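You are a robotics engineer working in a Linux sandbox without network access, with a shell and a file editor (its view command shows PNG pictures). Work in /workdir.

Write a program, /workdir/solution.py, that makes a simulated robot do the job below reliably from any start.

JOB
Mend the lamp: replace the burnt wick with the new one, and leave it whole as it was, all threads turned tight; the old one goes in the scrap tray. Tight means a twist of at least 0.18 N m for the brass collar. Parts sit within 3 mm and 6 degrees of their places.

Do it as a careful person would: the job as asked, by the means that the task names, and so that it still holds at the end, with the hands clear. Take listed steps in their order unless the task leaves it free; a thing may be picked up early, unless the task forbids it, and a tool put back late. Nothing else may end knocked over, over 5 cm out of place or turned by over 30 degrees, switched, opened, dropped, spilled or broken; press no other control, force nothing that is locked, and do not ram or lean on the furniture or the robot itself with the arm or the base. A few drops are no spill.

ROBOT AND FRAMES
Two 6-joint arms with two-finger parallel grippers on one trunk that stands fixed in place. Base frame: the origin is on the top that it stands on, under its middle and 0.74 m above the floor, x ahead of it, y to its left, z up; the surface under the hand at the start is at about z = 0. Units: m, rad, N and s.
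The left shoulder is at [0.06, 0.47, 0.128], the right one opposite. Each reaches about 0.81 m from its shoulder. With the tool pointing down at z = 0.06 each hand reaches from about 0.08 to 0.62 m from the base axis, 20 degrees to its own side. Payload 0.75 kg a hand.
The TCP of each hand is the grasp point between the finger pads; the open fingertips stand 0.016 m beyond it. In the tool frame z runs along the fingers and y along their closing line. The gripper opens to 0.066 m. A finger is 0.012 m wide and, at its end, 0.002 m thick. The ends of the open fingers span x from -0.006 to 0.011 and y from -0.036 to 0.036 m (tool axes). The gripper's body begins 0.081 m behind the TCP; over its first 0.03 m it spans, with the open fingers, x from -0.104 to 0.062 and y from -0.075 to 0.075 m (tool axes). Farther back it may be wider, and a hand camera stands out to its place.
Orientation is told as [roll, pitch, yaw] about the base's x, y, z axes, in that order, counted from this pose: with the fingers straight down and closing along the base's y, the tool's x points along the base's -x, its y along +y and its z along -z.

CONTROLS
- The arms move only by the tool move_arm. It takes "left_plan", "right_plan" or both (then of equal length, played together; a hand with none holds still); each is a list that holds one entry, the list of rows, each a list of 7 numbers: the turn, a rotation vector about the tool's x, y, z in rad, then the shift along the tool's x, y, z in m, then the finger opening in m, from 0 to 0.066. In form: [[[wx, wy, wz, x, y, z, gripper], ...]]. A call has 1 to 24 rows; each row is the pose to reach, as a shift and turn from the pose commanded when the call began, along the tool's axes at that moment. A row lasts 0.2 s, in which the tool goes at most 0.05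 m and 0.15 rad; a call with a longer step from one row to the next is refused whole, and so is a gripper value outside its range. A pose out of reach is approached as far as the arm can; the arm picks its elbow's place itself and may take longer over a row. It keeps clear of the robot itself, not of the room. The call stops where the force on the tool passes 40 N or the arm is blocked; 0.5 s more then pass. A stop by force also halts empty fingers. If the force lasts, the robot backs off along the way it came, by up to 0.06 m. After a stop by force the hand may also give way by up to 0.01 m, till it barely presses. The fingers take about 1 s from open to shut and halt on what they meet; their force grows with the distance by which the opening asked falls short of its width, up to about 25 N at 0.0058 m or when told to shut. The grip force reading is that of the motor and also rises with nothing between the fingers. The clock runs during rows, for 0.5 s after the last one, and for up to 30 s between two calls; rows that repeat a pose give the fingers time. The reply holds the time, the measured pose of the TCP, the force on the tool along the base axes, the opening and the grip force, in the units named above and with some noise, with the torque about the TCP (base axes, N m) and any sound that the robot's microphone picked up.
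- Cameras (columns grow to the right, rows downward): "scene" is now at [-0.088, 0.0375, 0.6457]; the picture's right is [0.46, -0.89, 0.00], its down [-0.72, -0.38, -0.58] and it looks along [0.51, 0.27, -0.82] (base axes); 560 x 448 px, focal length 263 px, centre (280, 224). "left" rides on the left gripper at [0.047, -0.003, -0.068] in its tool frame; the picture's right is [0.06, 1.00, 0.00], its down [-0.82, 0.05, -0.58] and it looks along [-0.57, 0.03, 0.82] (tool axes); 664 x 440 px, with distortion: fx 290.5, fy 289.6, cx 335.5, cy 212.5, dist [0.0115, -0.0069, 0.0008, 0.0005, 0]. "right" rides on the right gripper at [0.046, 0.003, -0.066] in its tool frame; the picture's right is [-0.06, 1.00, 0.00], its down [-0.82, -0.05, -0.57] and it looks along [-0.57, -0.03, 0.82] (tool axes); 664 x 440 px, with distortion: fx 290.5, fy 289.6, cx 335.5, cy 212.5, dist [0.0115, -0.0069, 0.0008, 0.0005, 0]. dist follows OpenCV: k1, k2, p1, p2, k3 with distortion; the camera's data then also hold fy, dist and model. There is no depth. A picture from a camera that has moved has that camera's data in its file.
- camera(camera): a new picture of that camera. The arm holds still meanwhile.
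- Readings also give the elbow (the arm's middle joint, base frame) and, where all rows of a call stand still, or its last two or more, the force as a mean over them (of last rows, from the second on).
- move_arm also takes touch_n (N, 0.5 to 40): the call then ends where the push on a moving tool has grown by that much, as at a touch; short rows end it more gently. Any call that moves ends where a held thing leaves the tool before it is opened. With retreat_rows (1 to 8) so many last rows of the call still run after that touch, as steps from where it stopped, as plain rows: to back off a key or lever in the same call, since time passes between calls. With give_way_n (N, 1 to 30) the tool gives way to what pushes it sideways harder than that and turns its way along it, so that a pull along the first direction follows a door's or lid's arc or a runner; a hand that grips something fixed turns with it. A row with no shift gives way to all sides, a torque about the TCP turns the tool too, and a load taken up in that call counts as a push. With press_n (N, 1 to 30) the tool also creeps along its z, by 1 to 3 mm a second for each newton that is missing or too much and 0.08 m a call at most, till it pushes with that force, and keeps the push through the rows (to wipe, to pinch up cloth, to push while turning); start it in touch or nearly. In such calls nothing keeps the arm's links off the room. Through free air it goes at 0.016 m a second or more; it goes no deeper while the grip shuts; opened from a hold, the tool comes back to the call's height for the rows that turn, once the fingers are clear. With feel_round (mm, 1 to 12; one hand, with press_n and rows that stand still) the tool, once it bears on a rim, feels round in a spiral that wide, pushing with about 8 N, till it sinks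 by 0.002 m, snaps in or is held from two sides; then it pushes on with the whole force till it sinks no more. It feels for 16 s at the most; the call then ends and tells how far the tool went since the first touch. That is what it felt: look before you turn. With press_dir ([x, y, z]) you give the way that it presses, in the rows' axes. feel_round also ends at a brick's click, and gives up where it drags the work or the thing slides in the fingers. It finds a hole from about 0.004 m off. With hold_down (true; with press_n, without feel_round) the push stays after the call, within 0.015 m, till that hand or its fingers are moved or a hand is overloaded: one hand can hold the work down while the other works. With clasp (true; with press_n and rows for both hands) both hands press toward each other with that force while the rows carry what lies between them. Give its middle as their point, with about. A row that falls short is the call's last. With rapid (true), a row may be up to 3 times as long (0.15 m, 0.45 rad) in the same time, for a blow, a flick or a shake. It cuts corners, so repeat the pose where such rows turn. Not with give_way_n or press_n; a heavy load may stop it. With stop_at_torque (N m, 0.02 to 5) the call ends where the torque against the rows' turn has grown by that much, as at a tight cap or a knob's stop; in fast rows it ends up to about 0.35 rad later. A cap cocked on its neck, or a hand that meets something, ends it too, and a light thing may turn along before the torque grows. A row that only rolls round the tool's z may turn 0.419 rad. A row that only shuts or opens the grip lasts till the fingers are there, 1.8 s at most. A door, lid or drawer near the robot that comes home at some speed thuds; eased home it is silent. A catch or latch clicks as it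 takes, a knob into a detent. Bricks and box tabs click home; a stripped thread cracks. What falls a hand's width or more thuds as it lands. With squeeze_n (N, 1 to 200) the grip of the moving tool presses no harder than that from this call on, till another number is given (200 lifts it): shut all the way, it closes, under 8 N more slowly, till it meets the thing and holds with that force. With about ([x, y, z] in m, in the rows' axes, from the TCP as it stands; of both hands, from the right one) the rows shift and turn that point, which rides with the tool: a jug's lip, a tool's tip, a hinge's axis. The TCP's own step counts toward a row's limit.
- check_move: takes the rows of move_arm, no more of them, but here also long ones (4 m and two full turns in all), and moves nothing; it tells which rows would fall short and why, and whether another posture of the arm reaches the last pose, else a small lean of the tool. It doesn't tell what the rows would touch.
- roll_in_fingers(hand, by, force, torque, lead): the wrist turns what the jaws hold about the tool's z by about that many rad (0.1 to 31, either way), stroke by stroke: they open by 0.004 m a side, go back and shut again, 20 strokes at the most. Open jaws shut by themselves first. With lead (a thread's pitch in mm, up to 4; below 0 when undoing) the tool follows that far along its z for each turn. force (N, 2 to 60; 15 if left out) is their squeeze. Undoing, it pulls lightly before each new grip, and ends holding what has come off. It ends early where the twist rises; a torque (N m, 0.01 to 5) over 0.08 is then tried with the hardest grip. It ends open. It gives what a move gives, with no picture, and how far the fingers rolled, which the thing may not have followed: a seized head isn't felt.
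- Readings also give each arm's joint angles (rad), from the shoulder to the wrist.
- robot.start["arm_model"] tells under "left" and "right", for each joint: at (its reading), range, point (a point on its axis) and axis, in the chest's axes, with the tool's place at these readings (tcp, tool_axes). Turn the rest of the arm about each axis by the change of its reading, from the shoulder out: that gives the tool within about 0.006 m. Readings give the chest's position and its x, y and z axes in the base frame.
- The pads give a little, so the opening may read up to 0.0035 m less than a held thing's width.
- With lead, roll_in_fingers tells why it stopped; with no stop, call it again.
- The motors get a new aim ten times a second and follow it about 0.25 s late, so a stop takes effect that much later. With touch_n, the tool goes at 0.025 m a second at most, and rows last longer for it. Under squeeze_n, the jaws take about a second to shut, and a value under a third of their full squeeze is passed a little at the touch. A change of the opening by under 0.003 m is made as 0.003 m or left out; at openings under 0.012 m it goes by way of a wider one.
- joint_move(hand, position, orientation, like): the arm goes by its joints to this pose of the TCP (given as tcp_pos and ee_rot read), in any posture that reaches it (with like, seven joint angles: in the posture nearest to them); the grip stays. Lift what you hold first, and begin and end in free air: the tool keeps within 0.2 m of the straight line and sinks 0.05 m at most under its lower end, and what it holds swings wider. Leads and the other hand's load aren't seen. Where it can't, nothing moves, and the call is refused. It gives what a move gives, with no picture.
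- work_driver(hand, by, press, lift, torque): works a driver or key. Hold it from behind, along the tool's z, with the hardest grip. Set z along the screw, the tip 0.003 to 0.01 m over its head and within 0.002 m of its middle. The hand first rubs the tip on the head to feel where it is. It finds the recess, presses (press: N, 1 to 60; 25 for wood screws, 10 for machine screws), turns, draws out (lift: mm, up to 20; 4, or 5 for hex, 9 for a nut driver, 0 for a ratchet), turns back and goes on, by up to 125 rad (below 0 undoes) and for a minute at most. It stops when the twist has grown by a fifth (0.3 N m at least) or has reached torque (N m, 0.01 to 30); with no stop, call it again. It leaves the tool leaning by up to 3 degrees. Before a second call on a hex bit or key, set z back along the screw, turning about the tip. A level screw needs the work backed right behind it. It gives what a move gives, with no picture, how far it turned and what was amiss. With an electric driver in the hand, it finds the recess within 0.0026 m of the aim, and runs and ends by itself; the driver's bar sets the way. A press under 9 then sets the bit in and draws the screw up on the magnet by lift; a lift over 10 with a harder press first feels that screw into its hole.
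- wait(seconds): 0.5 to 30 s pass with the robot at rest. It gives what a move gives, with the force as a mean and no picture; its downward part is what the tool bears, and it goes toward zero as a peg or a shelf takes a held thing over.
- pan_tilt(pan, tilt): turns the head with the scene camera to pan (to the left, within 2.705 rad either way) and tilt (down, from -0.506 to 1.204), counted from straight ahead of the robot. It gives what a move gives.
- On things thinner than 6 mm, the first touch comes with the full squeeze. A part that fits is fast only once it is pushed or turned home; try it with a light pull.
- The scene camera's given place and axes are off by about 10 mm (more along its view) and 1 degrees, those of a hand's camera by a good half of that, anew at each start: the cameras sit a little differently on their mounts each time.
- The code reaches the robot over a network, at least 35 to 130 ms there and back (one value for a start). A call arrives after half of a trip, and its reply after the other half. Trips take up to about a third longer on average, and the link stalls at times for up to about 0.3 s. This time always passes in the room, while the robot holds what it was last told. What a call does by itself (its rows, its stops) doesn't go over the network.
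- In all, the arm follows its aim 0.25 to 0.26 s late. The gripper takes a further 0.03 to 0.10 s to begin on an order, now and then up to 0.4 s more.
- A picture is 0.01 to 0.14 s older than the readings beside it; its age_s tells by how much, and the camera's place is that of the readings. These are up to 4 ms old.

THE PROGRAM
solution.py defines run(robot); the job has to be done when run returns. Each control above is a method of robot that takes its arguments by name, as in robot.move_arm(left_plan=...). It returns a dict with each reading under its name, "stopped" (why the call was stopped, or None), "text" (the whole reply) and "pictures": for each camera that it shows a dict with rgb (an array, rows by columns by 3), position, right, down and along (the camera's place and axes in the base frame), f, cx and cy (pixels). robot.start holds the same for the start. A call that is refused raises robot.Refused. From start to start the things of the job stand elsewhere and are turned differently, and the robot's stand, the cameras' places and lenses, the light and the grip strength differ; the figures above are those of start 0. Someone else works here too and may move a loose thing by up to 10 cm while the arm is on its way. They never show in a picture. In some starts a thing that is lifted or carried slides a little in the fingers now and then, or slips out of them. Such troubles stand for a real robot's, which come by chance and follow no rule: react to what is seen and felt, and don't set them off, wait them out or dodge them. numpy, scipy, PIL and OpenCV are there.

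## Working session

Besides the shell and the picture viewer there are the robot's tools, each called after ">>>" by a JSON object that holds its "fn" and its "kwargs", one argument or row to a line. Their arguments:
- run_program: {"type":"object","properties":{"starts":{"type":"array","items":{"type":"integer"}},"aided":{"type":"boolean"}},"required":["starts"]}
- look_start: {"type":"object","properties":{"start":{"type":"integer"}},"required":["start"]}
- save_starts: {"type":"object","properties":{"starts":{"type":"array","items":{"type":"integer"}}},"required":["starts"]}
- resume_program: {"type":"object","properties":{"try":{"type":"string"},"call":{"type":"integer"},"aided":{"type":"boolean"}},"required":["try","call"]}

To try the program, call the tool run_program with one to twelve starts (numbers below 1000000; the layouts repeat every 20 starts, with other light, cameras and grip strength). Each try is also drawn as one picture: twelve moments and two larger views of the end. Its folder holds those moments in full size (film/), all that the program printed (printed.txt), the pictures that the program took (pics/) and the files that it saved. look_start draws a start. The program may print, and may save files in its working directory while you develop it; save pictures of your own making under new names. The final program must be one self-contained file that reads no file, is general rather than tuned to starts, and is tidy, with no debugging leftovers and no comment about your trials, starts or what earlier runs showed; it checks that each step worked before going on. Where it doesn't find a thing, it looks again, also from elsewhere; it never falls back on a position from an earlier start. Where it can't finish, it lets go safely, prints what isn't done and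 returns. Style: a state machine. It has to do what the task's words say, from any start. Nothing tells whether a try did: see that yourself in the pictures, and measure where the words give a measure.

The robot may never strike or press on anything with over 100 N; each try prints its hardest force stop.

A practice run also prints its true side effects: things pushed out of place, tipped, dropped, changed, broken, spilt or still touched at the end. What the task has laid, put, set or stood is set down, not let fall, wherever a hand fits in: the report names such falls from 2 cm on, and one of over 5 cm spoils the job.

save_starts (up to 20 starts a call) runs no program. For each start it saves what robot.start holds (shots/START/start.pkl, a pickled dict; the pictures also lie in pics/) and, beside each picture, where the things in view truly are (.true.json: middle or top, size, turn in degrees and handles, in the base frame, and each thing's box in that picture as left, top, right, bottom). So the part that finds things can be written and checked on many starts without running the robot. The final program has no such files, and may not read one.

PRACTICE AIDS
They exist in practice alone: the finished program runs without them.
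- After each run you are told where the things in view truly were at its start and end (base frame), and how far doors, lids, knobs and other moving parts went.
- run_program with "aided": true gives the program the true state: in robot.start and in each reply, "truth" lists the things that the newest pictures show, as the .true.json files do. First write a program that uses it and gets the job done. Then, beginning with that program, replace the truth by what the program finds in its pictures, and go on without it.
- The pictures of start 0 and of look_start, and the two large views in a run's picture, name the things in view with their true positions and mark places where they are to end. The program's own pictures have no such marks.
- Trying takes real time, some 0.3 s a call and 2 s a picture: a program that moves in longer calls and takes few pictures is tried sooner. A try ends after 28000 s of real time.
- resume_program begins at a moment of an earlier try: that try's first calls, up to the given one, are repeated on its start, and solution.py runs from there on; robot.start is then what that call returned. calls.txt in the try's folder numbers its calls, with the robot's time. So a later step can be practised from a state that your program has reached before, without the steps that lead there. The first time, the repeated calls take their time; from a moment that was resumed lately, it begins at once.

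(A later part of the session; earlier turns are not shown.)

View /workdir/runs/055_start149/film.png

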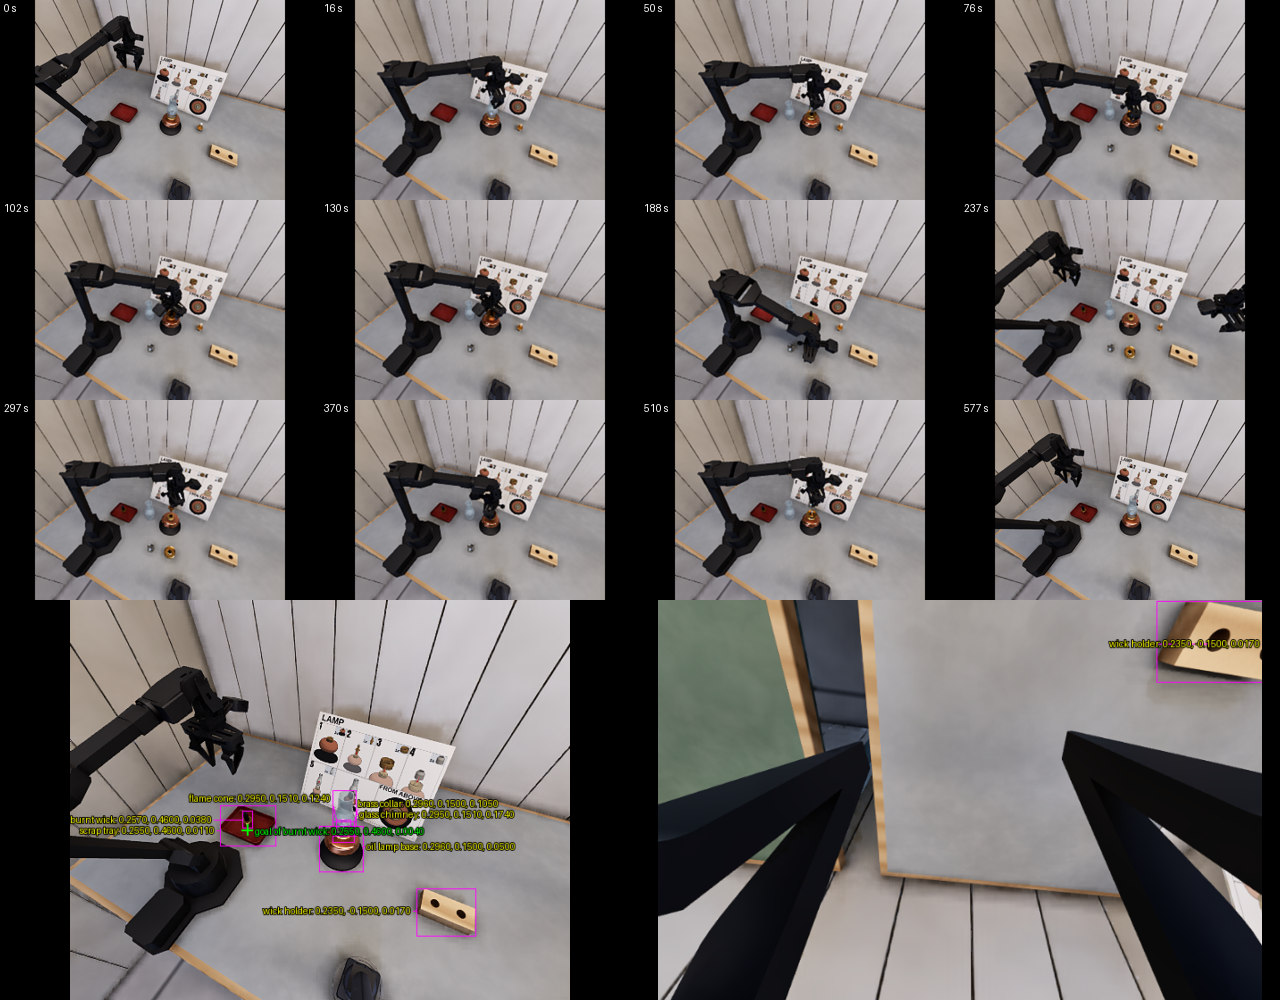

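```bash
cd /workdir; cmp solution.py runs/055_start154/solution.py && cmp solution.py runs/054_start126/solution.py && echo "same file as tried"; grep -n "^import\|^from" solution.py; grep -ci "pickle\|truth\|\.json\|/workdir\|aided" solution.py; grep -h . runs/05[45]_*/printed.txt | sort | uniq -c
```

```text
same file as tried
8:from itertools import product
10:import cv2
11:import numpy as np
12:from scipy.spatial.transform import Rotation
0
     21 The lamp is whole again with its new wick, and the burnt one is in the scrap tray.
      1 Trouble: the glass chimney is not seen in the lamp
```

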